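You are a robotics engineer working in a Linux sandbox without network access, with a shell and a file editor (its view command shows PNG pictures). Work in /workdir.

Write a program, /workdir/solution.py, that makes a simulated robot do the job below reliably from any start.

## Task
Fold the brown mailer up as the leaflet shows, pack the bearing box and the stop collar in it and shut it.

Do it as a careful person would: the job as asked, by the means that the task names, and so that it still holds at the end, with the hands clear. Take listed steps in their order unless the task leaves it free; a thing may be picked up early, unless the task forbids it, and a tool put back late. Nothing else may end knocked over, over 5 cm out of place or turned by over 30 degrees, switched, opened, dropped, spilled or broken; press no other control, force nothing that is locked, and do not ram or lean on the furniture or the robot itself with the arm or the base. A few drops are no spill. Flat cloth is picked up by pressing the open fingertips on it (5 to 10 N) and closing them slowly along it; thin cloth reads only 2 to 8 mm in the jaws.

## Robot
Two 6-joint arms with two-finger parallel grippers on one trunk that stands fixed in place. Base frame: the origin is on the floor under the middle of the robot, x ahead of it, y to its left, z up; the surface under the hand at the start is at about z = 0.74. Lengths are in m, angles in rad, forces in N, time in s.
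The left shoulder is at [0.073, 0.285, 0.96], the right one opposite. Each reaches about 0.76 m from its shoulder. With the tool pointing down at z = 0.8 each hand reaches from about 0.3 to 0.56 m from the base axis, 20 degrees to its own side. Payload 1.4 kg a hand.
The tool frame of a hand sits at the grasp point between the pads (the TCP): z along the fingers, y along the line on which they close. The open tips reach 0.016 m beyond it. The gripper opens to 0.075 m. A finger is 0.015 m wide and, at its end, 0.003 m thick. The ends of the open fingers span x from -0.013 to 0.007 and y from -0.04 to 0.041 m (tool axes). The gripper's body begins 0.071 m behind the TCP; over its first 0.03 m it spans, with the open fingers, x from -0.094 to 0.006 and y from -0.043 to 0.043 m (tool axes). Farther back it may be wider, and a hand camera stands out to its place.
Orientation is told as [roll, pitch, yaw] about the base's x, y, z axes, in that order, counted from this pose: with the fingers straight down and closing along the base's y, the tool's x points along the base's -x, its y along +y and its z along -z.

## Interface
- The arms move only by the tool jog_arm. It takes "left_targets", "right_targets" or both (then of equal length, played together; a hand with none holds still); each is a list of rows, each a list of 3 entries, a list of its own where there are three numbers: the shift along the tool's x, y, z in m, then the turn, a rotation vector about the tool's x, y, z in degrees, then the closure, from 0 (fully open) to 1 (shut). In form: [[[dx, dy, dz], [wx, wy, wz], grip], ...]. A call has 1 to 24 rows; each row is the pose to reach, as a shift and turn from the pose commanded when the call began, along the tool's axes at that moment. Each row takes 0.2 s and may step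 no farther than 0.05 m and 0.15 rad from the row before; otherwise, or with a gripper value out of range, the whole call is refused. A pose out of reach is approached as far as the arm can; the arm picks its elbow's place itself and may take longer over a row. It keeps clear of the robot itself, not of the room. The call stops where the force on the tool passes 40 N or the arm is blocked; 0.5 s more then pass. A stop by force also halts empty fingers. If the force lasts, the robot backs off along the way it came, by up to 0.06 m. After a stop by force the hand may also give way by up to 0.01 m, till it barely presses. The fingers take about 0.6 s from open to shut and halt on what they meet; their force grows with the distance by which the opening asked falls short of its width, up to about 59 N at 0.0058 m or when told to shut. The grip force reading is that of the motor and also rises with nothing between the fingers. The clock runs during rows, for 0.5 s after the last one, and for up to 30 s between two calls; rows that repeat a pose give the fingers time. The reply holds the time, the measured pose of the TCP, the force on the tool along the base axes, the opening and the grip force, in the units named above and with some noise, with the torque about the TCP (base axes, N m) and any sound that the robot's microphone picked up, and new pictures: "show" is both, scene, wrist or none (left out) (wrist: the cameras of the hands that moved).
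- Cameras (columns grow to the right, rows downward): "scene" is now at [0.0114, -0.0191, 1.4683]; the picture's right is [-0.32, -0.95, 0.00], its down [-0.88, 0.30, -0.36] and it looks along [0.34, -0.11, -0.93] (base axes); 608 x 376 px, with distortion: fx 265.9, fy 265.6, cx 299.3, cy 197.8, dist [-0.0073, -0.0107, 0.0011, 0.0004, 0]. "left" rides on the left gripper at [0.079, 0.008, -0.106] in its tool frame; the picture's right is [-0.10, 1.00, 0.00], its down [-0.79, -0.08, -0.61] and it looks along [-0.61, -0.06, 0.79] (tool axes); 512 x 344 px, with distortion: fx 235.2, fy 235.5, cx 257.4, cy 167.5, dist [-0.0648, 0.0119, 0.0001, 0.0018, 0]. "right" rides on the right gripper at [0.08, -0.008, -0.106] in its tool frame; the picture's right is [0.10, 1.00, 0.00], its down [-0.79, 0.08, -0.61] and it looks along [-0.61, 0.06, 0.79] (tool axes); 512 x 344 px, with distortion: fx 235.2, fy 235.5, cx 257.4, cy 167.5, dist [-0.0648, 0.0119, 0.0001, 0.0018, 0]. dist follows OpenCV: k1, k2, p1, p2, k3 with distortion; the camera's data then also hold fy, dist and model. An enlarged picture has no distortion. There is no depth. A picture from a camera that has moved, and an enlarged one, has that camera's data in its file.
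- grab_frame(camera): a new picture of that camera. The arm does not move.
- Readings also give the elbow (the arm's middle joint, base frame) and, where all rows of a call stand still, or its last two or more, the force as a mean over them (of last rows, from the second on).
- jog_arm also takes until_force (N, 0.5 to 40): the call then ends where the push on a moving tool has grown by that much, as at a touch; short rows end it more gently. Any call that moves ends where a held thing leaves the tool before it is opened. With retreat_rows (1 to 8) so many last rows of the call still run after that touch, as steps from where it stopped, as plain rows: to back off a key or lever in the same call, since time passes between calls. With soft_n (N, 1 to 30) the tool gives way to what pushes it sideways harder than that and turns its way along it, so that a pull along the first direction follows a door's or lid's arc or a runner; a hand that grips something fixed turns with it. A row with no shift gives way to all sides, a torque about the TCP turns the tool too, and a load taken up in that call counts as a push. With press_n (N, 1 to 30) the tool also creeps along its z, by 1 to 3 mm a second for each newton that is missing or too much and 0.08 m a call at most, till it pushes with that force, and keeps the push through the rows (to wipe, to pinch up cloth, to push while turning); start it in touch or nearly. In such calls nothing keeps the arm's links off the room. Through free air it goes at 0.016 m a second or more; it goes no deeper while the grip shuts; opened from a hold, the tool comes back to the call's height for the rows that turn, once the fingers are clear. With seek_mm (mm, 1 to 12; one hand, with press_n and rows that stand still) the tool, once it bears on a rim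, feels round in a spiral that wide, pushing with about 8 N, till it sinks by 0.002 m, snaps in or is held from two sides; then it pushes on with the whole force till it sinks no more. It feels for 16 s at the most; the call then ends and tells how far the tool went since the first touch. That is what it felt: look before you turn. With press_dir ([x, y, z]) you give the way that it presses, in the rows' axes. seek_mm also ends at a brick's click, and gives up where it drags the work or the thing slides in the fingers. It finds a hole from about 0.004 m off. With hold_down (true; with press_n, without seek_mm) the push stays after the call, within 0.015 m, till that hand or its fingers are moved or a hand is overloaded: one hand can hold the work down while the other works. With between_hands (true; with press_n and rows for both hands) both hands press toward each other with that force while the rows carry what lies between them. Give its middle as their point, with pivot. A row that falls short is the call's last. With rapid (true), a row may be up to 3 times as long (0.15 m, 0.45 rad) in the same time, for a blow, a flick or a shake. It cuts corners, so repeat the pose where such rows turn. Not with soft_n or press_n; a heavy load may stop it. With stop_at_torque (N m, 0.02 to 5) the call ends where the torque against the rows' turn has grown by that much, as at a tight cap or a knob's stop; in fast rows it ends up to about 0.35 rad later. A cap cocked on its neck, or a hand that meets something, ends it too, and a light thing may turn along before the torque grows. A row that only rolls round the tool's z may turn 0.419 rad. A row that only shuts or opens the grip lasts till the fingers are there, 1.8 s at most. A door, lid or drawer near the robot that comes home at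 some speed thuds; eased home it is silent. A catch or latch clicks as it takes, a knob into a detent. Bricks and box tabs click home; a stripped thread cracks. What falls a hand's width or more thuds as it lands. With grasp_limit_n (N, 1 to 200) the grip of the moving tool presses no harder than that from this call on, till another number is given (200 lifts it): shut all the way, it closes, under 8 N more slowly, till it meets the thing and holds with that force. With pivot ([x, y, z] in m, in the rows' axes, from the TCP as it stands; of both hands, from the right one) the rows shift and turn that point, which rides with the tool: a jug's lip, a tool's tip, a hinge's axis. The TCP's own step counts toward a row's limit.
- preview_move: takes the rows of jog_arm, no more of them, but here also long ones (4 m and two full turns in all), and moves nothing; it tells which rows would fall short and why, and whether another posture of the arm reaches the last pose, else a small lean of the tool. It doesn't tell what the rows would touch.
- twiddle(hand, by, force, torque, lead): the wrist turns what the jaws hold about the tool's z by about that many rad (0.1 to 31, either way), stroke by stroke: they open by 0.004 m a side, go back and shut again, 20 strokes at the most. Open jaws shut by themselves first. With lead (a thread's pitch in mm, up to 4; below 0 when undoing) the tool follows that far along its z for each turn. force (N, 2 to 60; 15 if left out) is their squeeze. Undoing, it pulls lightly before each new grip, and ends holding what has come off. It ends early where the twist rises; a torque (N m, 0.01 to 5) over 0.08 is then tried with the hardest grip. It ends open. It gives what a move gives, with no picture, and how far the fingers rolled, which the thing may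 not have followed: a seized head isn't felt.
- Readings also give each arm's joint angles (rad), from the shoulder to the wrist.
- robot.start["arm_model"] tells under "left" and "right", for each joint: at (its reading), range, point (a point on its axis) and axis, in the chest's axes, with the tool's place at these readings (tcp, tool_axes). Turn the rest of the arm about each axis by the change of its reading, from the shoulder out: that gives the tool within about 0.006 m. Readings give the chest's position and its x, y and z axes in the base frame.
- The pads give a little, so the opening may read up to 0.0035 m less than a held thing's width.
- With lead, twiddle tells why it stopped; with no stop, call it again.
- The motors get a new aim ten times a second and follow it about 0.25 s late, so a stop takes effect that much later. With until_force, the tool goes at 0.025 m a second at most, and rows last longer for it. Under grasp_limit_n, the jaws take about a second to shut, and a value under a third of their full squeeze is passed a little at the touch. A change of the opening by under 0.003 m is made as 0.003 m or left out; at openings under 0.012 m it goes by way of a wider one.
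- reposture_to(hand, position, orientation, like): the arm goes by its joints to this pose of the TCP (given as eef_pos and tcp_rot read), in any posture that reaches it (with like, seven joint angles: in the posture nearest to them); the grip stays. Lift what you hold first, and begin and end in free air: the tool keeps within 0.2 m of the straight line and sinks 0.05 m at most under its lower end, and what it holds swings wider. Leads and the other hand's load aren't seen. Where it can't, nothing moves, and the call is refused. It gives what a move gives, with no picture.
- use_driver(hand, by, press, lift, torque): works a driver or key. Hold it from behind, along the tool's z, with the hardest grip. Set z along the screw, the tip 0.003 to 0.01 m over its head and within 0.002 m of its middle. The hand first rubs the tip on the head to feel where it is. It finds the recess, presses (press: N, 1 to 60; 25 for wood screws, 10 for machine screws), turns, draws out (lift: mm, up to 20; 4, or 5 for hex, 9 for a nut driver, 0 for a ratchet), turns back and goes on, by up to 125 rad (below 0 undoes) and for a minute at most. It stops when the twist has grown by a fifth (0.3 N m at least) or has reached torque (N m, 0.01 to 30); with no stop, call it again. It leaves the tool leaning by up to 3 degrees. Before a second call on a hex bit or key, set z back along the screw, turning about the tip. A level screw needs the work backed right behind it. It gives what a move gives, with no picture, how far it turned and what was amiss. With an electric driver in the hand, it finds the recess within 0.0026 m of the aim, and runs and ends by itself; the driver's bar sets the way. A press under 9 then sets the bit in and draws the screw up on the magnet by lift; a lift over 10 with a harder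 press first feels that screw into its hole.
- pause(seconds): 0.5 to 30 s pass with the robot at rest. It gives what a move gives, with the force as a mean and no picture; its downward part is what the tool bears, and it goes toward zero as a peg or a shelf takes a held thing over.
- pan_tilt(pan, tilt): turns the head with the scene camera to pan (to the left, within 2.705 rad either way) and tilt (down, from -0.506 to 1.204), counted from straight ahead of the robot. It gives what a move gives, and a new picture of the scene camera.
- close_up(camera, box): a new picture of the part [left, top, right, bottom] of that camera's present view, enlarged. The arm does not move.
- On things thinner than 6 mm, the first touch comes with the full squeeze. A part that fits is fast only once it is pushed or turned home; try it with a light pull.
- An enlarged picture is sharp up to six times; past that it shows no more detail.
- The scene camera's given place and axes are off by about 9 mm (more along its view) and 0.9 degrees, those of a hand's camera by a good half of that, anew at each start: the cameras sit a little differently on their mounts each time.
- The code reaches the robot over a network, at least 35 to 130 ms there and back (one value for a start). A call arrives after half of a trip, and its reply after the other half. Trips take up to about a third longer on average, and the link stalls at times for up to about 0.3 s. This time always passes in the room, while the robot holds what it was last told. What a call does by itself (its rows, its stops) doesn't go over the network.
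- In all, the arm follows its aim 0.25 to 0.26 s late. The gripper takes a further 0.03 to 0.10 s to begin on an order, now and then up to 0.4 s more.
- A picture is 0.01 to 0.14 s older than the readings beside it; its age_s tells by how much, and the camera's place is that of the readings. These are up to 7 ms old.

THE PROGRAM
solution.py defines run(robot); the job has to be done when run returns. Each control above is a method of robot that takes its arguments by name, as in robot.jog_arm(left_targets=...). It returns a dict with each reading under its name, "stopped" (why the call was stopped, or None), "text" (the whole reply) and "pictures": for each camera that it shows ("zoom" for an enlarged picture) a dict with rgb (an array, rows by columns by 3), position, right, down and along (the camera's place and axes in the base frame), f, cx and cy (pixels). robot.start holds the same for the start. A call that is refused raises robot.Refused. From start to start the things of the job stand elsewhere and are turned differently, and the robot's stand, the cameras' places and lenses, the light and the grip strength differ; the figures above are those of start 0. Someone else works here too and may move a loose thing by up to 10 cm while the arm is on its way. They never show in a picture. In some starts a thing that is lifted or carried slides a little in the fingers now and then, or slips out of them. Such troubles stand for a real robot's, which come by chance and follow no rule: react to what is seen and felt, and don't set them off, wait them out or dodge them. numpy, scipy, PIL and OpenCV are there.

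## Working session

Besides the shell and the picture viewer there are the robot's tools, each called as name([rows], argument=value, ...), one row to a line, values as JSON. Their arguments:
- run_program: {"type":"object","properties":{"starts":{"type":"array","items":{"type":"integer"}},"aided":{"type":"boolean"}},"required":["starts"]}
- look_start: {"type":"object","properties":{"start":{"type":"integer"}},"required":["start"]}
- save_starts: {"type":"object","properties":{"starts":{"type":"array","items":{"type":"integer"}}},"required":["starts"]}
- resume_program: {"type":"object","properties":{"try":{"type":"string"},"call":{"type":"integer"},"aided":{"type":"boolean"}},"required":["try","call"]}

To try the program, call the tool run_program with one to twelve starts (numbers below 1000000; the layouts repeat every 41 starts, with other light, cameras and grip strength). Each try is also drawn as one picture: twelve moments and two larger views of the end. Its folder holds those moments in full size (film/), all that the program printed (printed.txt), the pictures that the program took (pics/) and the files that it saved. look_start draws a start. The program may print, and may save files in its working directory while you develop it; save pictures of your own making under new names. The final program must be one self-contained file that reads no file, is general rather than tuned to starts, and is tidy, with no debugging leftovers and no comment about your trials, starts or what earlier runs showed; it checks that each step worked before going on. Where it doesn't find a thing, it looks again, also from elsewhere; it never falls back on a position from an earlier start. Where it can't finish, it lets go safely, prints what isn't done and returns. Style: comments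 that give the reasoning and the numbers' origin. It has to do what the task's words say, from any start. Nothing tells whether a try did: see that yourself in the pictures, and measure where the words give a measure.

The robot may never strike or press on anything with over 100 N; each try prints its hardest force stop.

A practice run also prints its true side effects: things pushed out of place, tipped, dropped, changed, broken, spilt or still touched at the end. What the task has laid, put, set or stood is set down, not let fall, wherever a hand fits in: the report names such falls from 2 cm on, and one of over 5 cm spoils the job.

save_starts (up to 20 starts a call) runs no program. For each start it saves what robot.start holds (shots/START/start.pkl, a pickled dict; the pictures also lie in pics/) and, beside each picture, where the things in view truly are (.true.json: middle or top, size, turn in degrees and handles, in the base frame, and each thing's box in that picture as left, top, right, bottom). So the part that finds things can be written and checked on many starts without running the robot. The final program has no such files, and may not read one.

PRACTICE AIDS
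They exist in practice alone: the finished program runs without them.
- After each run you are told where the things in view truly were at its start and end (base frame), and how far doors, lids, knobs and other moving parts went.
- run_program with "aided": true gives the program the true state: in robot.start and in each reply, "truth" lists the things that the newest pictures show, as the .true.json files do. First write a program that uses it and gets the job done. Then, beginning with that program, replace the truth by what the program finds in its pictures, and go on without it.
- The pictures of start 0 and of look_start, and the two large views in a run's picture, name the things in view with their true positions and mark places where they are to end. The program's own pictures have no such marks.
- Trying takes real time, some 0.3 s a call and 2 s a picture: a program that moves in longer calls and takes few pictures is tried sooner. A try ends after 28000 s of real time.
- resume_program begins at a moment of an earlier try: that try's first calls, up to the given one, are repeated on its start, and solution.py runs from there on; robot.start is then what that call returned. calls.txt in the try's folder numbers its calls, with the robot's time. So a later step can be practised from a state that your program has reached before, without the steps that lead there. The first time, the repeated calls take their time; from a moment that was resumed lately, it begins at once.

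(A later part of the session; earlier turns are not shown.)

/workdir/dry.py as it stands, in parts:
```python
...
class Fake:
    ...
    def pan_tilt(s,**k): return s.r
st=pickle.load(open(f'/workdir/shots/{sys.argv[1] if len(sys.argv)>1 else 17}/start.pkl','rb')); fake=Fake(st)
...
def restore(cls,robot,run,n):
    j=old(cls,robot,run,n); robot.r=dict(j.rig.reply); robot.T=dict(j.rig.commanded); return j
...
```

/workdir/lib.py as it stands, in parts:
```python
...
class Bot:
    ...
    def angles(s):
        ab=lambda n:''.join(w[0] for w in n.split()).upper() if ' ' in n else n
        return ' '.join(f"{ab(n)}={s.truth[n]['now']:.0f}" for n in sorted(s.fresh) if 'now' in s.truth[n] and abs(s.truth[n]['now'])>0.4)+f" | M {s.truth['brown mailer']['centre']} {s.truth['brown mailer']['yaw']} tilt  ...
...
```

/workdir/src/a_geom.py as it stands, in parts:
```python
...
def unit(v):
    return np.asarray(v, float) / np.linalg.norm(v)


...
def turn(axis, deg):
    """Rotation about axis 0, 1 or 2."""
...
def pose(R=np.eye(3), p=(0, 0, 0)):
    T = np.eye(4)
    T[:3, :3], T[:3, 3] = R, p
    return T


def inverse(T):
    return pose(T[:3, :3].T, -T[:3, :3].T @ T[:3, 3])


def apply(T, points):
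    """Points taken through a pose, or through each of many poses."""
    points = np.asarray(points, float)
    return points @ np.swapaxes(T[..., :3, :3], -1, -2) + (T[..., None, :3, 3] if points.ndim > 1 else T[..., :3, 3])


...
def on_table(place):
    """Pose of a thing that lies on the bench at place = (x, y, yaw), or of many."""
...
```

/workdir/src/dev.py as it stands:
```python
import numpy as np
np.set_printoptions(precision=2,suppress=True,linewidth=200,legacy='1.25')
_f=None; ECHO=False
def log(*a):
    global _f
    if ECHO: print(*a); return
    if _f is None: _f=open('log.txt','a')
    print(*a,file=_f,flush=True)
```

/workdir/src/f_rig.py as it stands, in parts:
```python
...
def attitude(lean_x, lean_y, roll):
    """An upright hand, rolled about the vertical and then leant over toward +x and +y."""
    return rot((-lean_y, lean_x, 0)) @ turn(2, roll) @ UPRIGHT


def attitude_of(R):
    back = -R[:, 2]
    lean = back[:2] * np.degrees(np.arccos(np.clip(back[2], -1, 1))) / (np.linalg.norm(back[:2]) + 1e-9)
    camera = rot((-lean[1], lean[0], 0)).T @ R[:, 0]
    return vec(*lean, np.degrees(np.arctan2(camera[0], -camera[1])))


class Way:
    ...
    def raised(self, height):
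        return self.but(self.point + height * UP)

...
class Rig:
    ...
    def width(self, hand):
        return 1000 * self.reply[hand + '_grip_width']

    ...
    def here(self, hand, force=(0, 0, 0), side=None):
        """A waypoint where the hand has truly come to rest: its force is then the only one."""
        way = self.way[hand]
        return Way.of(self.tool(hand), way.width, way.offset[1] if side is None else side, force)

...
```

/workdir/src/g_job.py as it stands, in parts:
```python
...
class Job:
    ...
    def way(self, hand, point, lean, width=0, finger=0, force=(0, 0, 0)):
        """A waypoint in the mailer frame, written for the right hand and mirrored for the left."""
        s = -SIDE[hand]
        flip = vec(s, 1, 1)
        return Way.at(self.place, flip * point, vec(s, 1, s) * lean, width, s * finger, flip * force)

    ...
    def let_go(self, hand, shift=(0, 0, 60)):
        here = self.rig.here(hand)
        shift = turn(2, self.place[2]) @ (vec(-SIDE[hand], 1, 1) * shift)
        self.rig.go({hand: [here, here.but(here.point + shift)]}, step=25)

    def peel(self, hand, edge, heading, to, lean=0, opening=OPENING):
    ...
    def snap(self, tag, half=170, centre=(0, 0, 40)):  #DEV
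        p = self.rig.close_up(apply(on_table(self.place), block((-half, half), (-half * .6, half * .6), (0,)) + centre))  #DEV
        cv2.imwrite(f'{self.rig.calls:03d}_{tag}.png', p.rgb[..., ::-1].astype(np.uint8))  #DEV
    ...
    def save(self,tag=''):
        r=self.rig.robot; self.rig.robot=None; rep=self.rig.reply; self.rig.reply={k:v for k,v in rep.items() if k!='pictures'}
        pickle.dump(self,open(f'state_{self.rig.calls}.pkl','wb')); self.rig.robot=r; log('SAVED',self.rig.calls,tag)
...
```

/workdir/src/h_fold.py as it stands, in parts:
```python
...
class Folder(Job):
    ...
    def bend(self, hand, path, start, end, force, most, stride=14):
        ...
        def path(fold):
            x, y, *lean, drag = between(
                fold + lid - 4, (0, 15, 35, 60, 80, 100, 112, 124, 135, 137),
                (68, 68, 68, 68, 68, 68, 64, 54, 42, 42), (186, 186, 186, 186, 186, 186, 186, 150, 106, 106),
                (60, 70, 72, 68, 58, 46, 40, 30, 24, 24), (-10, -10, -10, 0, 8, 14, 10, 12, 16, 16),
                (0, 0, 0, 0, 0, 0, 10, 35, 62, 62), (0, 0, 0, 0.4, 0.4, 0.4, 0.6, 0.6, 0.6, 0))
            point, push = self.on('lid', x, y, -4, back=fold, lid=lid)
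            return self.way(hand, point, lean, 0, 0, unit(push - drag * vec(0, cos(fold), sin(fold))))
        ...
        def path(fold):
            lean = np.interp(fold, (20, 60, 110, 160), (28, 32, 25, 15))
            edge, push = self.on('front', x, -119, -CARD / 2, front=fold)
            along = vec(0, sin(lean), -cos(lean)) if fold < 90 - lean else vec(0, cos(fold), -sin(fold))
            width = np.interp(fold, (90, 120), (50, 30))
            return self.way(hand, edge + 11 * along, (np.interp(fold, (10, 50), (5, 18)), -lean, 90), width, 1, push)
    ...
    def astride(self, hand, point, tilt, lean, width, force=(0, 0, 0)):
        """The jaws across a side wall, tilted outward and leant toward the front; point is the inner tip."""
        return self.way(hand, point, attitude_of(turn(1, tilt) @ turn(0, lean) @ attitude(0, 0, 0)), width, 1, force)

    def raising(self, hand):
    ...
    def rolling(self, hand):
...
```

resume_program(try="051_start17", call=288, aided=true)

```text
start 17: the program crashed; ended at 566 s after 38 calls; force stops 0; side effects: spares mailer is still touched; spares mailer left side is still touched; spares mailer left inner is still touched; picture: runs/052_start17/film.png
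truly, at the start (base frame, m): brown mailer middle [0.416, -0.052, 0.741], turned -105.0 degrees; bearing box middle [0.534, 0.222, 0.749], turned 45.0 degrees; brown mailer inside top [0.42, -0.053, 0.743], turned -105.0 degrees; stop collar middle [0.528, -0.239, 0.748], turned 26.0 degrees; brown mailer right inner wall middle [0.367, -0.24, 0.742], turned to -0.0 degrees (shut 90.0, open 0.0); brown mailer right wall top middle [0.376, -0.207, 0.742], turned to -0.0 degrees (shut 90.0, open 0.0); brown mailer right outer wall middle [0.385, -0.173, 0.742], turned to 0.0 degrees (shut 90.0, open 0.0); brown mailer right front ear middle [0.303, -0.141, 0.742], turned to 0.0 degrees (shut 90.0, open 0.0); brown mailer left inner wall middle [0.465, 0.136, 0.742], turned to 0.0 degrees (shut 90.0, open 0.0)
truly, at the end (base frame, m): brown mailer middle [0.439, -0.005, 0.741], turned -94.0 degrees; bearing box middle [0.431, 0.495, 0.749], turned 45.0 degrees; brown mailer inside top [0.443, -0.006, 0.743], turned -94.0 degrees; brown mailer left front ear middle [0.407, 0.087, 0.776], turned to 89.3 degrees (shut 90.0, open 0.0); brown mailer left wall top middle [0.445, 0.086, 0.807], turned to 44.3 degrees (shut 90.0, open 0.0); brown mailer left inner wall middle [0.444, 0.071, 0.781], turned to 111.5 degrees (shut 90.0, open 0.0); brown mailer left outer wall middle [0.446, 0.088, 0.773], turned to 89.4 degrees (shut 90.0, open 0.0); brown mailer right back ear middle [0.467, -0.101, 0.774], turned to 82.1 degrees (shut 90.0, open 0.0); brown mailer right front ear middle [0.393, -0.093, 0.776], turned to 88.3 degrees (shut 90.0, open 0.0); brown mailer left back ear middle [0.48, 0.082, 0.774], turned to 89.4 degrees (shut 90.0, open 0.0); brown mailer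 right outer wall middle [0.429, -0.13, 0.742], turned to 0.0 degrees (shut 90.0, open 0.0); brown mailer back wall middle [0.499, -0.01, 0.773], turned to 83.6 degrees (shut 90.0, open 0.0); brown mailer front wall middle [0.375, -0.001, 0.772], turned to 77.3 degrees (shut 90.0, open 0.0); brown mailer right wall top middle [0.427, -0.165, 0.742], turned to -0.3 degrees (shut 90.0, open 0.0); brown mailer right lid wing middle [0.518, -0.116, 0.855], turned to 18.2 degrees (shut 90.0, open 0.0); brown mailer lid middle [0.531, -0.012, 0.851], turned to -25.7 degrees (shut 90.0, open 0.0)
truly, parts that move: brown mailer right inner wall turns from 90 (shut) to 0 (open) degrees: -0 at the start, -0 to 0.5 on the way, 0.3 at the end; brown mailer right wall top turns from 90 (shut) to 0 (open) degrees: -0 at the start, -0.3 to 0.6 on the way, -0.3 at the end; brown mailer right outer wall turns from 90 (shut) to 0 (open) degrees: 0 at the start, -1.1 to 0.5 on the way, 0 at the end; brown mailer right front ear turns from 90 (shut) to 0 (open) degrees: 0 at the start, -72.8 to 170 on the way, 88.3 at the end; brown mailer left inner wall turns from 90 (shut) to 0 (open) degrees: 0 at the start, 0 to 111.6 on the way, 111.5 at the end; brown mailer left front ear turns from 90 (shut) to 0 (open) degrees: 0.1 at the start, -72.8 to 172 on the way, 89.3 at the end; brown mailer left wall top turns from 90 (shut) to 0 (open) degrees: 0.2 at the start, -0.5 to 65.7 on the way, 44.3 at the end; brown mailer left outer wall turns from 90 (shut) to 0 (open) degrees: 0.1 at the start, -2.5 to 91.5 on the way, 89.4 at the end
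Traceback (most recent call last):
  File "solution.py", line 13, in run
    j.bend(Lh,p,a,b,f,m); j.snap('roll',130,(-60,0,60)); j.save()
    ~~~~~~^^^^^^^^^^^^^^
  File "/workdir/src/h_fold.py", line 19, in bend
    rig.go({hand: way.but(force=force * way.force)}, step=14, settle=1)
    ~~~~~~^^^^^^^^^^^^^^^^^^^^^^^^^^^^^^^^^^^^^^^^^^^^^^^^^^^^^^^^^^^^^
  File "/workdir/src/f_rig.py", line 141, in go
    self.play(rows + rows[-1:] * settle, **options)
    ~~~~~~~~~^^^^^^^^^^^^^^^^^^^^^^^^^^^^^^^^^^^^^^
  File "/workdir/src/f_rig.py", line 169, in play
    raise Missed(reply['stopped'] or 'a pose was out of reach')
a_geom.Missed: stopped in row 3 (left hand): the held thing left the tool; the commanded pose is now the measured one
```

```bash
cd /workdir; X='touch|down|closed' ./rr 60 | sed -E 's/ (RBE|RFE|RLW|lid)=-?[0-9]+//g'; ./vv 2 0.8
```

```text
/workdir/runs/052_start17/
294 tilted cop -40 F [-5.8 12.2 -16.6] tips [-218.5 -24.7 36.9] [-163.7 -24.9 6.1] w62.8 g 8.6 | BW=84 FW=76 LBE=84 LFE=96 LIW=30 M[439, -5, 742] -94.0
296 525s peeled l [-195 -27 63.7] e[2 1 -0] F[0.4 1.2 -0.6] w65.8 | BW=84 FW=76 LBE=84 LFE=96 LIW=9 M[439, -5, 742] -94.0
300 534s hold r [38.8 6.3 7.8] e[-3 4 2] F[1.8 1.4 20.7] w44.1 | BW=84 FW=76 LIW=9 M[439, -5, 741] -94.0
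301 536s under l [-220.6 -4 1.1] e[-8 4 -1] F[-4.2 1.7 1] w0.0 | BW=84 FW=76 LIW=10 M[439, -5, 741] -94.0
302 538s bend 14 f1.2 l [-204.5 -5.8 43.1] e[1 2 -1] F[-1.4 0.8 -0.8] w0.0 | BW=84 FW=76 LBE=84 LFE=96 LIW=20 LOW=12 LWT=7 M[439, -5, 741] -94.0
303 539s bend 28 f1.2 l [-187.6 -5.5 71] e[-0 3 -0] F[-1.4 1.5 -0.9] w0.0 | BW=84 FW=76 LBE=84 LFE=96 LIW=22 LOW=26 LWT=9 M[439, -5, 741] -94.0
304 540s bend 42 f1.3 l [-166.5 -5.6 91.3] e[0 2 1] F[-1.8 2.1 -1.1] w0.0 | BW=84 FW=76 LBE=84 LFE=96 LIW=22 LOW=40 LWT=9 M[439, -5, 741] -94.0
305 543s bend 57 f1.2 l [-141.2 -6.5 105] e[2 2 2] F[-0.9 0.7 -0.2] w12.7 | BW=84 FW=76 LBE=84 LFE=96 LIW=21 LOW=56 LWT=9 M[439, -5, 741] -94.0
306 545s bend 71 f1.0 l [-114.7 -8.1 109.8] e[0 -0 -0] F[-0.6 -0.1 0] w29.5 | BW=84 FW=76 LBE=86 LFE=96 LIW=21 LOW=70 LWT=8 M[439, -5, 741] -94.0
307 546s bend 85 f0.9 l [-88.6 -7.1 111.2] e[0 1 1] F[-1.5 0.7 0.6] w44.3 | BW=84 FW=76 LBE=88 LFE=96 LIW=20 LOW=84 LWT=8 M[439, -5, 741] -94.0
308 548s bend 98 f1.0 l [-66.1 -8.7 104.9] e[-2 -1 1] F[-2.2 -0.9 1.1] w55.6 | BW=84 FW=76 LBE=96 LFE=96 LIW=27 LOW=91 LWT=13 M[439, -5, 741] -94.0
SAVED 309 
310 550s bend 36 f1.5 l [-57.5 -6.1 101.9] e[0 4 3] F[-1.7 2 1.1] w61.7 | BW=84 FW=76 LBE=102 LFE=96 LIW=30 LOW=92 LWT=20 M[439, -5, 741] -94.0
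311 550s bend 46 f1.8 l [-51.9 -7.6 95.2] e[-0 5 3] F[-1.3 0.6 1.1] w64.7 | BW=84 FW=76 LBE=103 LFE=96 LIW=31 LOW=92 LWT=27 M[439, -5, 741] -94.0
312 552s bend 54 f2.1 l [-47 -6.5 90.7] e[-0 7 4] F[-0.8 1.6 2] w64.7 | BW=84 FW=76 LBE=103 LFE=96 LIW=32 LOW=92 LWT=34 M[439, -5, 741] -94.0
313 552s bend 60 f2.7 l [-46.7 -8.2 83.8] e[-0 7 1] F[-0.2 0.9 1.5] w61.9 | BW=84 FW=76 LBE=98 LFE=96 LIW=33 LOW=91 LWT=42 M[439, -5, 741] -94.0
314 554s bend 63 f2.9 l [-46.2 -8.6 82.3] e[1 7 0] F[-0.6 1.2 1.1] w61.7 | BW=84 FW=76 LBE=97 LFE=96 LIW=33 LOW=91 LWT=43 M[439, -5, 741] -94.0
SAVED 315 
316 555s bend 72 f2.5 l [-46.9 -9.7 78] e[0 8 1] F[-0.7 1.2 1.8] w58.9 | BW=84 FW=76 LBE=90 LFE=96 LIW=33 LOW=90 LWT=49 M[439, -5, 741] -94.0
317 556s bend 80 f2.7 l [-48.1 -11.8 74.2] e[0 7 1] F[0.6 1.5 0.7] w54.0 | BW=84 FW=76 LBE=90 LFE=96 LIW=34 LOW=90 LWT=54 M[439, -5, 741] -94.0
318 557s bend 93 f2.8 l [-50 -14.4 68.7] e[-1 6 1] F[-0.2 -0.9 2.2] w51.1 | BW=84 FW=76 LBE=90 LFE=96 LIW=34 LOW=90 LWT=60 M[439, -5, 741] -94.0
319 558s bend 102 f2.9 l [-52.6 -13.7 63.4] e[-2 6 4] F[-0.1 0.5 1.9] w48.2 | BW=84 FW=76 LBE=89 LFE=96 LIW=36 LOW=89 LWT=66 M[439, -5, 741] -94.0
320 559s bend 112 f3.3 l [-55.3 -13.3 58] e[-3 7 4] F[1.2 -0.2 2.5] w45.2 | BW=84 FW=76 LBE=89 LFE=94 LIW=51 LOW=89 LWT=62 M[439, -5, 741] -94.0
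321 560s bend 124 f3.6 l [-60 -13.4 51.7] e[-5 7 3] F[1 -0.2 2.2] w39.9 | BW=84 FW=76 LBE=89 LFE=89 LIW=66 LOW=87 LWT=59 M[439, -5, 741] -94.0
SAVED 322 
323 561s bend 132 f2.5 l [-61.9 -15.9 46.8] e[-4 4 4] F[0.6 -1.7 3.7] w38.0 | BW=84 FW=76 LBE=89 LFE=89 LIW=75 LOW=88 LWT=58 M[439, -5, 741] -94.0
324 563s bend 144 f2.5 l [-68 -13.4 42.6] e[-4 7 6] F[0.6 0.8 2.4] w32.0 | BW=84 FW=76 LBE=89 LFE=89 LIW=93 LOW=88 LWT=51 M[439, -5, 741] -94.0
325 564s bend 152 f2.5 l [-72.2 -13.6 40.8] e[-2 6 9] F[1.1 -1 4] w24.1 | BW=84 FW=77 LBE=89 LFE=89 LIW=105 LOW=89 LWT=47 M[439, -5, 741] -94.0
STOP 326 stopped in row 3 (left hand): the held thing left the tool; the commanded pose is now the measured one
28.05:42
```

View /workdir/v/m.png

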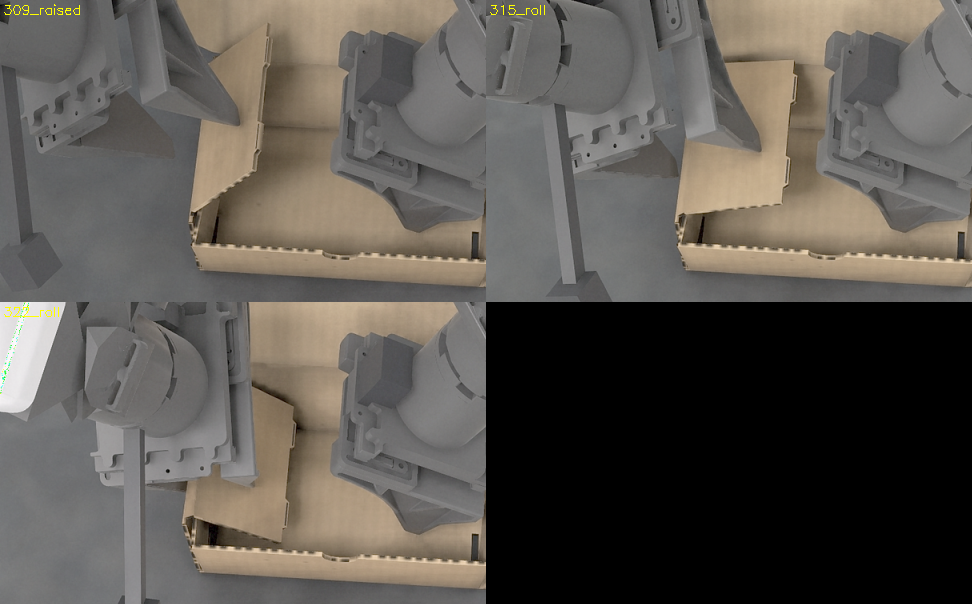

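```bash
cd /workdir; cat > solution.py <<'E'
import sys; sys.path.insert(0,'/workdir/src')
from h_fold import *
def run(robot):
    j=Folder.restore(robot,'051_start17',288); rig=j.rig; R,Lh='right','left'; j.angles.update(back=84,front=80)
    j.peel(Lh,(226,-28),0,32,24,66); j.st('peeled',Lh)
    out=j.astride(Lh,(238,-8,2),52,8,0)
    rig.go({Lh:out.raised(60)})
    w=j.way(R,(48,-16,CARD),(25,2,90),72,1)
    print(apply(inverse(on_table(j.place))@w.pose,[(0,36,16),(0,-36,16)]))
    rig.go({R:[w.raised(110),w.raised(12)]}); rig.go({R:[w.but(width=41).raised(10),w.but(width=41).raised(-7)]},step=7,settle=1); j.st('astride',R)
    rig.go({R:rig.here(R,20*unit(0.6*w.pose[:3,2]-UP))},step=14,settle=1); j.st('hold',R)
    rig.go({Lh:[out.raised(15),out,j.astride(Lh,(213,-8,2),52,8,0)]},step=20); j.st('under',Lh)
    j.bend(Lh,j.raising(Lh),0,95,1.2,5,stride=14)
    p=j.rolling(Lh)
    for a,b,f,m in ((25,65,1.5,6),(65,124,2.5,9)):
        j.bend(Lh,p,a,b,f,m)
    j.save()
    rig.gripping.add(Lh)
    rig.go({Lh:[p(c).but(force=(0,0,-2)) for c in (140,160,180)]},step=6,settle=3,grasp_limit_n=8); j.st('shut'); j.snap('roll',130,(-60,0,60)); j.save()
    rig.go({Lh:p(180).but(force=(0,0,-2))},settle=3,grasp_limit_n=20); j.st('shut 20'); j.save()
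    robot.pan_tilt(pan=2.5,tilt=-0.5)
E
./dry.py
```

```text
[[ 48.   -16.     3.  ]
 [ 47.46  55.96   0.57]]
LID 298 {'hand right': 1} ['run:10']
LID 299 {'hand right': 1} ['run:10']
LID 300 {'hand right': 10} ['run:11']
dry ok, t=561
```

```bash
cd /workdir; sed -i 's/(25,2,90),72,1)/(25,2,90),72,-1)/' solution.py; ./dry.py
```

```text
[[ 48.54 -87.96   5.43]
 [ 48.   -16.     3.  ]]
dry ok, t=561
```

resume_program(try="051_start17", call=288, aided=true)

```text
start 17: the program ran to its end; ended at 568 s after 35 calls; force stops 0; side effects: spares mailer is still touched; spares mailer left side is still touched; spares mailer left inner is still touched; picture: runs/053_start17/film.png
truly, at the start (base frame, m): brown mailer middle [0.416, -0.052, 0.741], turned -105.0 degrees; bearing box middle [0.534, 0.222, 0.749], turned 45.0 degrees; brown mailer inside top [0.42, -0.053, 0.743], turned -105.0 degrees; stop collar middle [0.528, -0.239, 0.748], turned 26.0 degrees; brown mailer right inner wall middle [0.367, -0.24, 0.742], turned to -0.0 degrees (shut 90.0, open 0.0); brown mailer right wall top middle [0.376, -0.207, 0.742], turned to -0.0 degrees (shut 90.0, open 0.0); brown mailer right outer wall middle [0.385, -0.173, 0.742], turned to 0.0 degrees (shut 90.0, open 0.0); brown mailer right front ear middle [0.303, -0.141, 0.742], turned to 0.0 degrees (shut 90.0, open 0.0); brown mailer left inner wall middle [0.465, 0.136, 0.742], turned to 0.0 degrees (shut 90.0, open 0.0)
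truly, at the end (base frame, m): brown mailer middle [0.444, -0.005, 0.741], turned -94.0 degrees; bearing box middle [0.431, 0.495, 0.749], turned 45.0 degrees; brown mailer inside top [0.448, -0.005, 0.743], turned -94.0 degrees; brown mailer left front ear middle [0.416, 0.087, 0.774], turned to 89.4 degrees (shut 90.0, open 0.0); brown mailer left wall top middle [0.45, 0.085, 0.805], turned to 90.2 degrees (shut 90.0, open 0.0); brown mailer left inner wall middle [0.449, 0.073, 0.775], turned to 73.5 degrees (shut 90.0, open 0.0); brown mailer left outer wall middle [0.45, 0.089, 0.773], turned to 89.2 degrees (shut 90.0, open 0.0); brown mailer right front ear middle [0.405, -0.093, 0.774], turned to 88.2 degrees (shut 90.0, open 0.0); brown mailer front wall middle [0.385, -0.001, 0.773], turned to 85.1 degrees (shut 90.0, open 0.0); brown mailer left back ear middle [0.484, 0.083, 0.774], turned to 89.4 degrees (shut 90.0, open 0.0); brown mailer right outer wall middle [0.437, -0.13, 0.742], turned to 0.0 degrees (shut 90.0, open 0.0); brown mailer right back ear middle [0.473, -0.1, 0.774], turned to 82.0 degrees (shut 90.0, open 0.0); brown mailer right wall top middle [0.434, -0.165, 0.742], turned to -0.3 degrees (shut 90.0, open 0.0); brown mailer back wall middle [0.504, -0.009, 0.773], turned to 84.4 degrees (shut 90.0, open 0.0); brown mailer left lid wing middle [0.542, 0.094, 0.851], turned to 0.0 degrees (shut 90.0, open 0.0); brown mailer right inner wall middle [0.432, -0.199, 0.742], turned to 0.3 degrees (shut 90.0, open 0.0)
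truly, parts that move: brown mailer right inner wall turns from 90 (shut) to 0 (open) degrees: -0 at the start, -0 to 0.3 on the way, 0.3 at the end; brown mailer right wall top turns from 90 (shut) to 0 (open) degrees: -0 at the start, -0.3 to -0 on the way, -0.3 at the end; brown mailer right outer wall turns from 90 (shut) to 0 (open) degrees: 0 at the start, 0 to 0 on the way, 0 at the end; brown mailer right front ear turns from 90 (shut) to 0 (open) degrees: 0 at the start, 0 to 88.3 on the way, 88.2 at the end; brown mailer left inner wall turns from 90 (shut) to 0 (open) degrees: 0 at the start, 0 to 73.5 on the way, 73.5 at the end; brown mailer right lid wing turns from 90 (shut) to 0 (open) degrees: 18.2 at the start, 18.2 to 18.2 on the way, 18.2 at the end; brown mailer left wall top turns from 90 (shut) to 0 (open) degrees: -0.3 at the start, -0.3 to 91.5 on the way, 90.2 at the end; brown mailer left front ear turns from 90 (shut) to 0 (open) degrees: 96.3 at the start, 89.4 to 96.5 on the way, 89.4 at the end
[[ 48.54 -87.96   5.43]
 [ 48.   -16.     3.  ]]
```

```bash
cd /workdir; X='touch|down|closed|tilted|peeled' ./rr 60 | sed -E 's/ (RBE|RFE|RLW|lid)=-?[0-9]+//g'; ./vv 2 0.8
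```

```text
/workdir/runs/053_start17/
299 533s astride r [48.1 -16.7 4.6] e[0 -1 9] F[0.4 -1 2.4] w41.3 | BW=84 FW=85 LBE=84 LFE=96 LIW=9 M[444, -5, 741] -94.0
300 535s hold r [45 -15.6 6.2] e[-3 1 2] F[1.6 -0.6 20] w41.3 | BW=84 FW=85 LBE=84 LFE=96 LIW=9 M[444, -5, 741] -94.0
301 537s under l [-219.5 -5.8 0.7] e[-6 2 -1] F[-1.9 -0.3 -0.2] w0.0 | BW=84 FW=85 LBE=84 LFE=96 LIW=11 M[444, -5, 741] -94.0
302 539s bend 13 f1.2 l [-205.6 -5.4 42.3] e[-1 3 -1] F[-1.4 1.9 -1.7] w0.0 | BW=84 FW=85 LBE=84 LFE=96 LIW=19 LOW=12 LWT=7 M[444, -5, 741] -94.0
303 540s bend 27 f1.4 l [-188.7 -5.3 69.6] e[-0 3 -0] F[-1.5 0.7 -1.2] w0.0 | BW=84 FW=85 LBE=84 LFE=96 LIW=21 LOW=26 LWT=9 M[444, -5, 741] -94.0
304 541s bend 42 f1.5 l [-167.2 -5.6 90] e[1 2 1] F[-1.6 0.8 -0.4] w0.0 | BW=84 FW=85 LBE=84 LFE=96 LIW=21 LOW=41 LWT=9 M[444, -5, 741] -94.0
305 544s bend 57 f1.3 l [-141.2 -6.2 105.2] e[2 2 2] F[-0.4 0.6 -0.8] w12.7 | BW=84 FW=85 LBE=84 LFE=96 LIW=21 LOW=56 LWT=8 M[444, -5, 741] -94.0
306 546s bend 71 f1.0 l [-114.8 -7 108.9] e[0 1 -1] F[-1.5 1.8 -0.4] w29.5 | BW=84 FW=85 LBE=86 LFE=96 LIW=20 LOW=71 LWT=8 M[444, -5, 741] -94.0
307 547s bend 85 f1.0 l [-88.2 -7.3 110.2] e[1 1 1] F[-0.9 0.4 0.7] w45.1 | BW=84 FW=85 LBE=89 LFE=96 LIW=19 LOW=85 LWT=7 M[444, -5, 741] -94.0
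308 549s bend 98 f0.9 l [-65 -8.7 106.2] e[-1 -1 2] F[-1.7 -1.2 1.4] w56.0 | BW=84 FW=85 LBE=95 LFE=96 LIW=27 LOW=91 LWT=14 M[444, -5, 741] -94.0
309 550s bend 38 f1.5 l [-55.9 -7.2 102.1] e[2 3 4] F[-1.1 1.1 2] w59.2 | BW=84 FW=85 LBE=95 LFE=96 LIW=30 LOW=91 LWT=22 M[444, -5, 741] -94.0
310 551s bend 48 f1.7 l [-50.3 -7 94.9] e[0 6 4] F[-0.4 1.5 0.9] w64.1 | BW=84 FW=85 LBE=95 LFE=96 LIW=32 LOW=91 LWT=30 M[444, -5, 741] -94.0
311 552s bend 56 f2.1 l [-46.1 -6.2 89.1] e[1 8 4] F[-0.6 1.9 1.6] w64.2 | BW=84 FW=85 LBE=95 LFE=96 LIW=32 LOW=91 LWT=38 M[444, -5, 741] -94.0
312 553s bend 61 f2.5 l [-46.3 -8.6 83.5] e[0 7 2] F[-0.2 0.7 0.6] w61.2 | BW=84 FW=85 LBE=92 LFE=96 LIW=32 LOW=91 LWT=43 M[444, -5, 741] -94.0
313 554s bend 63 f2.7 l [-46.3 -9.3 82.7] e[0 6 1] F[-0.1 2.2 1.3] w61.2 | BW=84 FW=85 LBE=92 LFE=96 LIW=32 LOW=90 LWT=44 M[444, -5, 741] -94.0
314 555s bend 70 f2.5 l [-46 -9 78.5] e[1 9 2] F[0.9 2 1.9] w57.3 | BW=84 FW=85 LBE=90 LFE=96 LIW=33 LOW=90 LWT=50 M[444, -5, 741] -94.0
315 556s bend 78 f2.7 l [-48.7 -10.5 74.7] e[-1 8 1] F[0.3 1.5 1.2] w54.3 | BW=84 FW=85 LBE=90 LFE=96 LIW=33 LOW=90 LWT=54 M[444, -5, 741] -94.0
316 557s bend 87 f2.8 l [-50.6 -11.8 70.4] e[-2 8 1] F[-0.5 1.2 1.9] w51.5 | BW=84 FW=85 LBE=90 LFE=96 LIW=33 LOW=90 LWT=60 M[444, -5, 741] -94.0
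317 558s bend 99 f2.9 l [-52.1 -14.3 65.2] e[-3 6 2] F[0.4 -0.8 2.1] w51.5 | BW=84 FW=85 LBE=89 LFE=96 LIW=33 LOW=89 LWT=66 M[444, -5, 741] -94.0
318 559s bend 112 f3.1 l [-55.8 -13.4 58.2] e[-4 7 2] F[1.3 -0.6 2.9] w46.5 | BW=84 FW=85 LBE=89 LFE=96 LIW=35 LOW=86 LWT=78 M[444, -5, 741] -94.0
319 561s bend 131 f3.1 l [-62.6 -14.1 48.4] e[-7 6 1] F[0.6 0.5 2.3] w42.0 | BW=84 FW=85 LBE=89 LFE=90 LIW=49 LOW=87 LWT=81 M[444, -5, 741] -94.0
SAVED 319 
320 564s shut l [-82.1 -16 35] e[2 4 8] F[-1.7 -1.1 5.5] w18.1 r [44.7 -14.9 7] e[-3 2 2] F[1.9 -0.4 20.1] w41.3 | BW=84 FW=85 LBE=89 LFE=89 LIW=72 LOW=89 LWT=92 M[444, -5, 741] -94.0
SAVED 321 
322 566s shut 20 l [-81.7 -15.6 35.2] e[2 4 9] F[-1.3 -0.6 5.3] w17.9 r [44.9 -14.6 7.1] e[-3 2 2] F[2.3 -0.1 20.3] w41.3 | BW=84 FW=85 LBE=89 LFE=89 LIW=73 LOW=89 LWT=91 M[444, -5, 741] -94.0
SAVED 322 
28.05:46
```

```bash
cd /workdir; cat > solution.py <<'E'
import sys; sys.path.insert(0,'/workdir/src')
from h_fold import *
def run(robot):
    j=Folder.restore(robot,'053_start17',322); rig=j.rig; R,Lh='right','left'
    p=j.rolling(Lh)
    for g in (20,30,45,200):
        rig.go({Lh:p(180).but(force=(0,0,-2))},settle=4,grasp_limit_n=g); j.st(f'shut {g} {rig.reply["left_gripper_force"]}',Lh)
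        if rig.width(Lh)<12: break
    j.save(); j.snap('roll',130,(-60,0,60)); log(rig.reply['text'])
    robot.pan_tilt(pan=2.5,tilt=-0.5)
E
./dry.py | tail -1
```

```text
dry ok, t=572
```

resume_program(try="053_start17", call=322, aided=true)

```text
start 17: the program ran to its end; ended at 575 s after 6 calls; force stops 0; side effects: spares mailer is still touched; spares mailer left side is still touched; spares mailer left inner is still touched; picture: runs/054_start17/film.png
truly, at the start (base frame, m): brown mailer middle [0.416, -0.052, 0.741], turned -105.0 degrees; bearing box middle [0.534, 0.222, 0.749], turned 45.0 degrees; brown mailer inside top [0.42, -0.053, 0.743], turned -105.0 degrees; stop collar middle [0.528, -0.239, 0.748], turned 26.0 degrees; brown mailer right inner wall middle [0.367, -0.24, 0.742], turned to -0.0 degrees (shut 90.0, open 0.0); brown mailer right wall top middle [0.376, -0.207, 0.742], turned to -0.0 degrees (shut 90.0, open 0.0); brown mailer right outer wall middle [0.385, -0.173, 0.742], turned to 0.0 degrees (shut 90.0, open 0.0); brown mailer right front ear middle [0.303, -0.141, 0.742], turned to 0.0 degrees (shut 90.0, open 0.0); brown mailer left inner wall middle [0.465, 0.136, 0.742], turned to 0.0 degrees (shut 90.0, open 0.0)
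truly, at the end (base frame, m): brown mailer middle [0.444, -0.005, 0.741], turned -94.0 degrees; bearing box middle [0.431, 0.495, 0.749], turned 45.0 degrees; brown mailer inside top [0.448, -0.005, 0.743], turned -94.0 degrees; brown mailer left front ear middle [0.416, 0.087, 0.774], turned to 89.5 degrees (shut 90.0, open 0.0); brown mailer left wall top middle [0.45, 0.085, 0.805], turned to 84.5 degrees (shut 90.0, open 0.0); brown mailer left inner wall middle [0.449, 0.074, 0.775], turned to 81.0 degrees (shut 90.0, open 0.0); brown mailer left outer wall middle [0.45, 0.088, 0.773], turned to 89.8 degrees (shut 90.0, open 0.0); brown mailer right front ear middle [0.405, -0.093, 0.774], turned to 88.2 degrees (shut 90.0, open 0.0); brown mailer front wall middle [0.385, -0.001, 0.773], turned to 85.1 degrees (shut 90.0, open 0.0); brown mailer left back ear middle [0.484, 0.083, 0.774], turned to 89.5 degrees (shut 90.0, open 0.0); brown mailer right outer wall middle [0.437, -0.13, 0.742], turned to 0.0 degrees (shut 90.0, open 0.0); brown mailer right back ear middle [0.473, -0.1, 0.774], turned to 82.0 degrees (shut 90.0, open 0.0); brown mailer right wall top middle [0.434, -0.165, 0.742], turned to -0.3 degrees (shut 90.0, open 0.0); brown mailer back wall middle [0.504, -0.009, 0.773], turned to 84.4 degrees (shut 90.0, open 0.0); brown mailer left lid wing middle [0.542, 0.094, 0.851], turned to 0.0 degrees (shut 90.0, open 0.0); brown mailer right inner wall middle [0.432, -0.199, 0.742], turned to 0.3 degrees (shut 90.0, open 0.0)
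truly, parts that move: brown mailer right inner wall turns from 90 (shut) to 0 (open) degrees: -0 at the start, -0 to 0.3 on the way, 0.3 at the end; brown mailer right wall top turns from 90 (shut) to 0 (open) degrees: -0 at the start, -0.3 to -0 on the way, -0.3 at the end; brown mailer right outer wall turns from 90 (shut) to 0 (open) degrees: 0 at the start, 0 to 0 on the way, 0 at the end; brown mailer right front ear turns from 90 (shut) to 0 (open) degrees: 0 at the start, 0 to 88.3 on the way, 88.2 at the end; brown mailer left inner wall turns from 90 (shut) to 0 (open) degrees: 0 at the start, 0 to 81 on the way, 81 at the end; brown mailer right lid wing turns from 90 (shut) to 0 (open) degrees: 18.2 at the start, 18.2 to 18.2 on the way, 18.2 at the end; brown mailer left wall top turns from 90 (shut) to 0 (open) degrees: -0.3 at the start, -0.3 to 91.5 on the way, 84.5 at the end; brown mailer left front ear turns from 90 (shut) to 0 (open) degrees: 96.3 at the start, 89.4 to 96.5 on the way, 89.5 at the end
```

```bash
cd /workdir; ./rr 60 | sed -E 's/ (RBE|RFE|RLW|lid)=-?[0-9]+//g' | grep -v -E "^(left_|right_|chest|head|truth)"; ./vv 1 1.2
```

```text
/workdir/runs/054_start17/
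323 567s shut 20 17.0 l [-81.9 -15.6 35.2] e[2 4 9] F[-1.6 -0.8 5.8] w17.8 | BW=84 FW=85 LBE=89 LFE=89 LIW=73 LOW=89 LWT=90 M[444, -5, 741] -94.0
324 569s shut 30 26.3 l [-81.9 -15.6 35.2] e[2 4 9] F[-1.7 -0.9 6] w17.4 | BW=84 FW=85 LBE=90 LFE=90 LIW=75 LOW=90 LWT=88 M[444, -5, 741] -94.0
325 570s shut 45 46.4 l [-83 -16.2 34.8] e[1 4 8] F[-2.9 -1.2 6.6] w17.0 | BW=84 FW=85 LBE=90 LFE=90 LIW=78 LOW=90 LWT=87 M[444, -5, 741] -94.0
326 572s shut 200 45.7 l [-83.1 -16.6 34.6] e[1 3 8] F[-3.2 -1.9 7.3] w16.8 | BW=84 FW=85 LBE=90 LFE=90 LIW=79 LOW=90 LWT=86 M[444, -5, 741] -94.0
SAVED 326 
t: 572.1
left joints allow a turn about the tool's z of: [2.618, -1.571]
28.05:48
```

View /workdir/v/m.png

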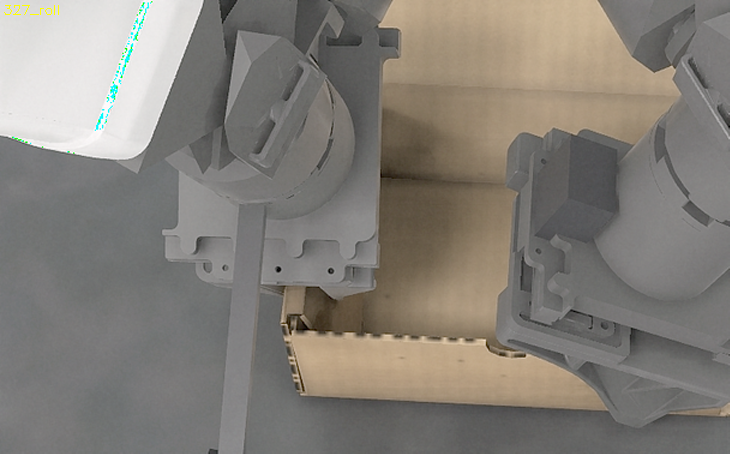

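```bash
cd /workdir; cat > solution.py <<'E'
import sys; sys.path.insert(0,'/workdir/src')
from h_fold import *
def run(robot):
    j=Folder.restore(robot,'053_start17',322); rig=j.rig; R,Lh='right','left'
    def w(z,tilt=0,width=12): return j.way(Lh,(89,-16,z),attitude_of(turn(1,tilt)@turn(0,22)@attitude(0,0,0)),width)
    def st(t): j.st(f'{t} g{rig.reply["left_gripper_force"]} {[l for l in rig.reply["text"].splitlines() if "sound" in l or "click" in l]}',Lh)
    rig.gripping.discard(Lh)
    rig.go({Lh:[w(33,0,18),w(33,0,22),w(33,0,26),w(33,0,30)]},settle=2); st('open')
    rig.go({Lh:[w(20,0,32),w(8,0,34)]},step=5,settle=2); st('low')
    rig.gripping.add(Lh)
    for g in (10,20,30):
        rig.go({Lh:w(10)},settle=5,grasp_limit_n=g); st(f'shut {g}')
    for t in (5,10,0):
        if rig.width(Lh)<12: break
        rig.go({Lh:w(10,t)},settle=3); st(f'tilt {t}')
    j.save(); j.snap('roll',130,(-60,0,60))
    robot.pan_tilt(pan=2.5,tilt=-0.5)
E
./dry.py | tail -3
```

```text
dry ok, t=580
```

resume_program(try="053_start17", call=322, aided=true)

```text
start 17: the program ran to its end; ended at 579 s after 7 calls; force stops 0; side effects: spares mailer is still touched; spares mailer left side is still touched; spares mailer left inner is still touched; picture: runs/055_start17/film.png
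truly, at the start (base frame, m): brown mailer middle [0.416, -0.052, 0.741], turned -105.0 degrees; bearing box middle [0.534, 0.222, 0.749], turned 45.0 degrees; brown mailer inside top [0.42, -0.053, 0.743], turned -105.0 degrees; stop collar middle [0.528, -0.239, 0.748], turned 26.0 degrees; brown mailer right inner wall middle [0.367, -0.24, 0.742], turned to -0.0 degrees (shut 90.0, open 0.0); brown mailer right wall top middle [0.376, -0.207, 0.742], turned to -0.0 degrees (shut 90.0, open 0.0); brown mailer right outer wall middle [0.385, -0.173, 0.742], turned to 0.0 degrees (shut 90.0, open 0.0); brown mailer right front ear middle [0.303, -0.141, 0.742], turned to 0.0 degrees (shut 90.0, open 0.0); brown mailer left inner wall middle [0.465, 0.136, 0.742], turned to 0.0 degrees (shut 90.0, open 0.0)
truly, at the end (base frame, m): brown mailer middle [0.444, -0.005, 0.741], turned -94.0 degrees; brown mailer left front ear middle [0.416, 0.087, 0.774], turned to 89.6 degrees (shut 90.0, open 0.0); brown mailer left outer wall middle [0.45, 0.088, 0.773], turned to 90.0 degrees (shut 90.0, open 0.0); brown mailer left inner wall middle [0.45, 0.082, 0.776], turned to 110.1 degrees (shut 90.0, open 0.0); brown mailer right front ear middle [0.405, -0.093, 0.774], turned to 88.2 degrees (shut 90.0, open 0.0); brown mailer left wall top middle [0.45, 0.085, 0.806], turned to 69.9 degrees (shut 90.0, open 0.0); brown mailer front wall middle [0.385, -0.001, 0.773], turned to 85.1 degrees (shut 90.0, open 0.0); brown mailer right outer wall middle [0.437, -0.13, 0.742], turned to 0.0 degrees (shut 90.0, open 0.0); brown mailer right back ear middle [0.473, -0.1, 0.774], turned to 82.0 degrees (shut 90.0, open 0.0); brown mailer back wall middle [0.504, -0.009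, 0.773], turned to 84.4 degrees (shut 90.0, open 0.0); brown mailer left lid wing middle [0.542, 0.094, 0.851], turned to 0.0 degrees (shut 90.0, open 0.0); brown mailer lid middle [0.535, -0.011, 0.851], turned to -25.8 degrees (shut 90.0, open 0.0); brown mailer right lid wing middle [0.523, -0.114, 0.855], turned to 18.2 degrees (shut 90.0, open 0.0); brown mailer tuck flap middle [0.579, -0.013, 0.921], turned to -1.3 degrees (shut 90.0, open 0.0); leaflet middle [0.859, -0.022, 0.873], turned -92.0 degrees
truly, parts that move: brown mailer right inner wall turns from 90 (shut) to 0 (open) degrees: -0 at the start, -0 to 0.3 on the way, 0.3 at the end; brown mailer right wall top turns from 90 (shut) to 0 (open) degrees: -0 at the start, -0.3 to -0 on the way, -0.3 at the end; brown mailer right outer wall turns from 90 (shut) to 0 (open) degrees: 0 at the start, 0 to 0 on the way, 0 at the end; brown mailer right front ear turns from 90 (shut) to 0 (open) degrees: 0 at the start, 0 to 88.2 on the way, 88.2 at the end; brown mailer left inner wall turns from 90 (shut) to 0 (open) degrees: 0 at the start, 0 to 110.2 on the way, 110.1 at the end; brown mailer left front ear turns from 90 (shut) to 0 (open) degrees: 89.4 at the start, 89.4 to 89.8 on the way, 89.6 at the end; brown mailer left wall top turns from 90 (shut) to 0 (open) degrees: 90.8 at the start, 69.9 to 90.8 on the way, 69.9 at the end; brown mailer left outer wall turns from 90 (shut) to 0 (open) degrees: 89.1 at the start, 88.3 to 90.2 on the way, 90 at the end
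```

```bash
cd /workdir; ./rr 60 | sed -E 's/ (RBE|RFE|RLW|lid)=-?[0-9]+//g' | grep -v -E "^(left_|right_|chest|head|truth)"
```

```text
/workdir/runs/055_start17/
323 568s open g0.3 [] l [-85.6 -15.5 35.7] e[3 1 3] F[0.1 -0.7 1.4] w30.2 | BW=84 FW=85 LFE=89 LIW=64 LOW=88 LWT=85 M[444, -5, 741] -94.0
324 570s low g0.4 [] l [-81.9 -10.1 15.1] e[7 6 7] F[0.3 -0.2 1.3] w33.1 | BW=84 FW=85 LFE=89 LIW=66 LOW=89 LWT=90 M[444, -5, 741] -94.0
325 572s shut 10 g6.4 [] l [-85.6 -10.6 13.9] e[3 5 4] F[-0.1 -0.1 1.6] w23.7 | BW=84 FW=85 LFE=89 LIW=76 LOW=89 LWT=88 M[444, -5, 741] -94.0
326 574s shut 20 g13.6 [] l [-89.2 -11.3 14.3] e[-0 5 4] F[-1.4 -0.2 2] w14.6 | BW=84 FW=85 LFE=90 LIW=103 LOW=90 LWT=71 M[444, -5, 741] -94.0
327 576s shut 30 g26.6 [] l [-91.3 -12.3 13.9] e[-2 4 4] F[-1.6 -0.9 1.8] w8.7 | BW=84 FW=85 LFE=90 LIW=110 LOW=90 LWT=70 M[444, -5, 741] -94.0
SAVED 327 
28.05:50
```

```bash
cd /workdir; cat > solution.py <<'E'
import sys; sys.path.insert(0,'/workdir/src')
from h_fold import *
def run(robot):
    j=Folder.restore(robot,'055_start17',327); rig=j.rig; R,Lh='right','left'
    def st(t): j.st(f'{t} g{rig.reply["left_gripper_force"]}',Lh)
    ax=rig.way[Lh].pose[:3,2]
    for f in (10,20,28):
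        rig.go({Lh:rig.here(Lh,f*unit(0.6*ax-UP))},step=10,settle=2); st(f'push {f}')
    rig.go({Lh:rig.way[Lh]},settle=3,grasp_limit_n=10); st('limit 10')
    rig.gripping.discard(Lh)
    h=rig.here(Lh,4*unit(0.6*ax-UP))
    rig.go({Lh:[h.but(width=w) for w in (10,14,20,30)]},settle=2,grasp_limit_n=200); st('open')
    j.let_go(Lh,(0,-20,90)); st('off')
    j.save(); j.snap('roll',130,(-60,0,60))
    robot.pan_tilt(pan=2.5,tilt=-0.5)
E
./dry.py | tail -3
```

```text
dry ok, t=588
```

resume_program(try="055_start17", call=327, aided=true)

```text
start 17: the program ran to its end; ended at 590 s after 8 calls; force stops 0; side effects: spares mailer is still touched; picture: runs/056_start17/film.png
truly, at the start (base frame, m): brown mailer middle [0.416, -0.052, 0.741], turned -105.0 degrees; bearing box middle [0.534, 0.222, 0.749], turned 45.0 degrees; brown mailer inside top [0.42, -0.053, 0.743], turned -105.0 degrees; stop collar middle [0.528, -0.239, 0.748], turned 26.0 degrees; brown mailer right inner wall middle [0.367, -0.24, 0.742], turned to -0.0 degrees (shut 90.0, open 0.0); brown mailer right wall top middle [0.376, -0.207, 0.742], turned to -0.0 degrees (shut 90.0, open 0.0); brown mailer right outer wall middle [0.385, -0.173, 0.742], turned to 0.0 degrees (shut 90.0, open 0.0); brown mailer right front ear middle [0.303, -0.141, 0.742], turned to 0.0 degrees (shut 90.0, open 0.0); brown mailer left inner wall middle [0.465, 0.136, 0.742], turned to 0.0 degrees (shut 90.0, open 0.0)
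truly, at the end (base frame, m): brown mailer middle [0.444, -0.005, 0.741], turned -94.0 degrees; brown mailer right front ear middle [0.406, -0.093, 0.772], turned to 88.2 degrees (shut 90.0, open 0.0); brown mailer front wall middle [0.387, -0.001, 0.773], turned to 88.1 degrees (shut 90.0, open 0.0); brown mailer left wall top middle [0.45, 0.085, 0.805], turned to 81.5 degrees (shut 90.0, open 0.0); brown mailer left front ear middle [0.417, 0.087, 0.772], turned to 89.5 degrees (shut 90.0, open 0.0); brown mailer right outer wall middle [0.437, -0.129, 0.742], turned to 0.0 degrees (shut 90.0, open 0.0); brown mailer left inner wall middle [0.45, 0.082, 0.775], turned to 97.8 degrees (shut 90.0, open 0.0); brown mailer right back ear middle [0.471, -0.1, 0.773], turned to 82.0 degrees (shut 90.0, open 0.0); brown mailer left outer wall middle [0.45, 0.089, 0.773], turned to 89.6 degrees (shut 90.0, open 0.0); brown mailer back wall middle [0.502, -0.008, 0.773], turned to 87.9 degrees (shut 90.0, open 0.0); brown mailer left lid wing middle [0.535, 0.095, 0.853], turned to 0.0 degrees (shut 90.0, open 0.0); brown mailer right lid wing middle [0.516, -0.113, 0.857], turned to 18.2 degrees (shut 90.0, open 0.0); brown mailer lid middle [0.529, -0.01, 0.853], turned to -25.9 degrees (shut 90.0, open 0.0); brown mailer tuck flap middle [0.568, -0.012, 0.926], turned to -1.3 degrees (shut 90.0, open 0.0)
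truly, parts that move: brown mailer right inner wall turns from 90 (shut) to 0 (open) degrees: -0 at the start, -0 to 0.3 on the way, 0.3 at the end; brown mailer right wall top turns from 90 (shut) to 0 (open) degrees: -0 at the start, -0.3 to -0 on the way, -0.3 at the end; brown mailer right outer wall turns from 90 (shut) to 0 (open) degrees: 0 at the start, 0 to 0 on the way, 0 at the end; brown mailer right front ear turns from 90 (shut) to 0 (open) degrees: 0 at the start, 0 to 88.2 on the way, 88.2 at the end; brown mailer left inner wall turns from 90 (shut) to 0 (open) degrees: 0 at the start, 0 to 110.2 on the way, 97.8 at the end; brown mailer left front ear turns from 90 (shut) to 0 (open) degrees: 89.4 at the start, 89.4 to 89.8 on the way, 89.5 at the end; brown mailer left wall top turns from 90 (shut) to 0 (open) degrees: 90.8 at the start, 69.9 to 90.8 on the way, 81.5 at the end; brown mailer left outer wall turns from 90 (shut) to 0 (open) degrees: 89.1 at the start, 88.3 to 90.2 on the way, 89.6 at the end
```

```bash
cd /workdir; ./rr 60 | sed -E 's/ (RBE|RFE|RLW|lid)=-?[0-9]+//g' | grep -v -E "^(left_|right_|chest|head|truth)"; ./vv 1 1
```

```text
/workdir/runs/056_start17/
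328 578s push 10 g26.9 l [-91.2 -8.5 15] e[0 4 1] F[-0.1 0.3 9.4] w8.7 | BW=84 FW=85 LFE=90 LIW=110 LOW=90 LWT=70 M[444, -5, 741] -94.0
329 580s push 20 g27.0 l [-91.6 -7.4 14.9] e[-0 1 -0] F[-0.2 -1.9 19.1] w8.7 | BW=84 FW=85 LFE=90 LIW=110 LOW=90 LWT=70 M[444, -5, 741] -94.0
330 582s push 28 g26.8 l [-91.8 -9 13.2] e[-0 -2 -2] F[0.5 -2.7 26] w8.7 | BW=84 FW=85 LFE=90 LIW=109 LOW=90 LWT=71 M[444, -5, 741] -94.0
 > 331 heard: click, click
331 583s limit 10 g10.2 l [-92.3 -9.5 3.9] e[-1 -2 -11] F[0.3 -1.9 23.6] w9.4 | BW=88 FW=88 LFE=90 LIW=98 LOW=90 LWT=82 M[444, -5, 741] -94.0
332 586s open g0.0 l [-101.9 -11.5 4.7] e[-10 -2 1] F[-1.7 -1.3 6.2] w29.9 | BW=88 FW=88 LFE=90 LIW=98 LOW=90 LWT=82 M[444, -5, 741] -94.0
333 587s off g0.1 l [-102.2 -32 91] e[-0 -0 -4] F[0.1 1.5 0.1] w30.2 | BW=88 FW=88 LFE=90 LIW=98 LOW=90 LWT=82 M[444, -5, 741] -94.0
SAVED 333 
28.05:52
```

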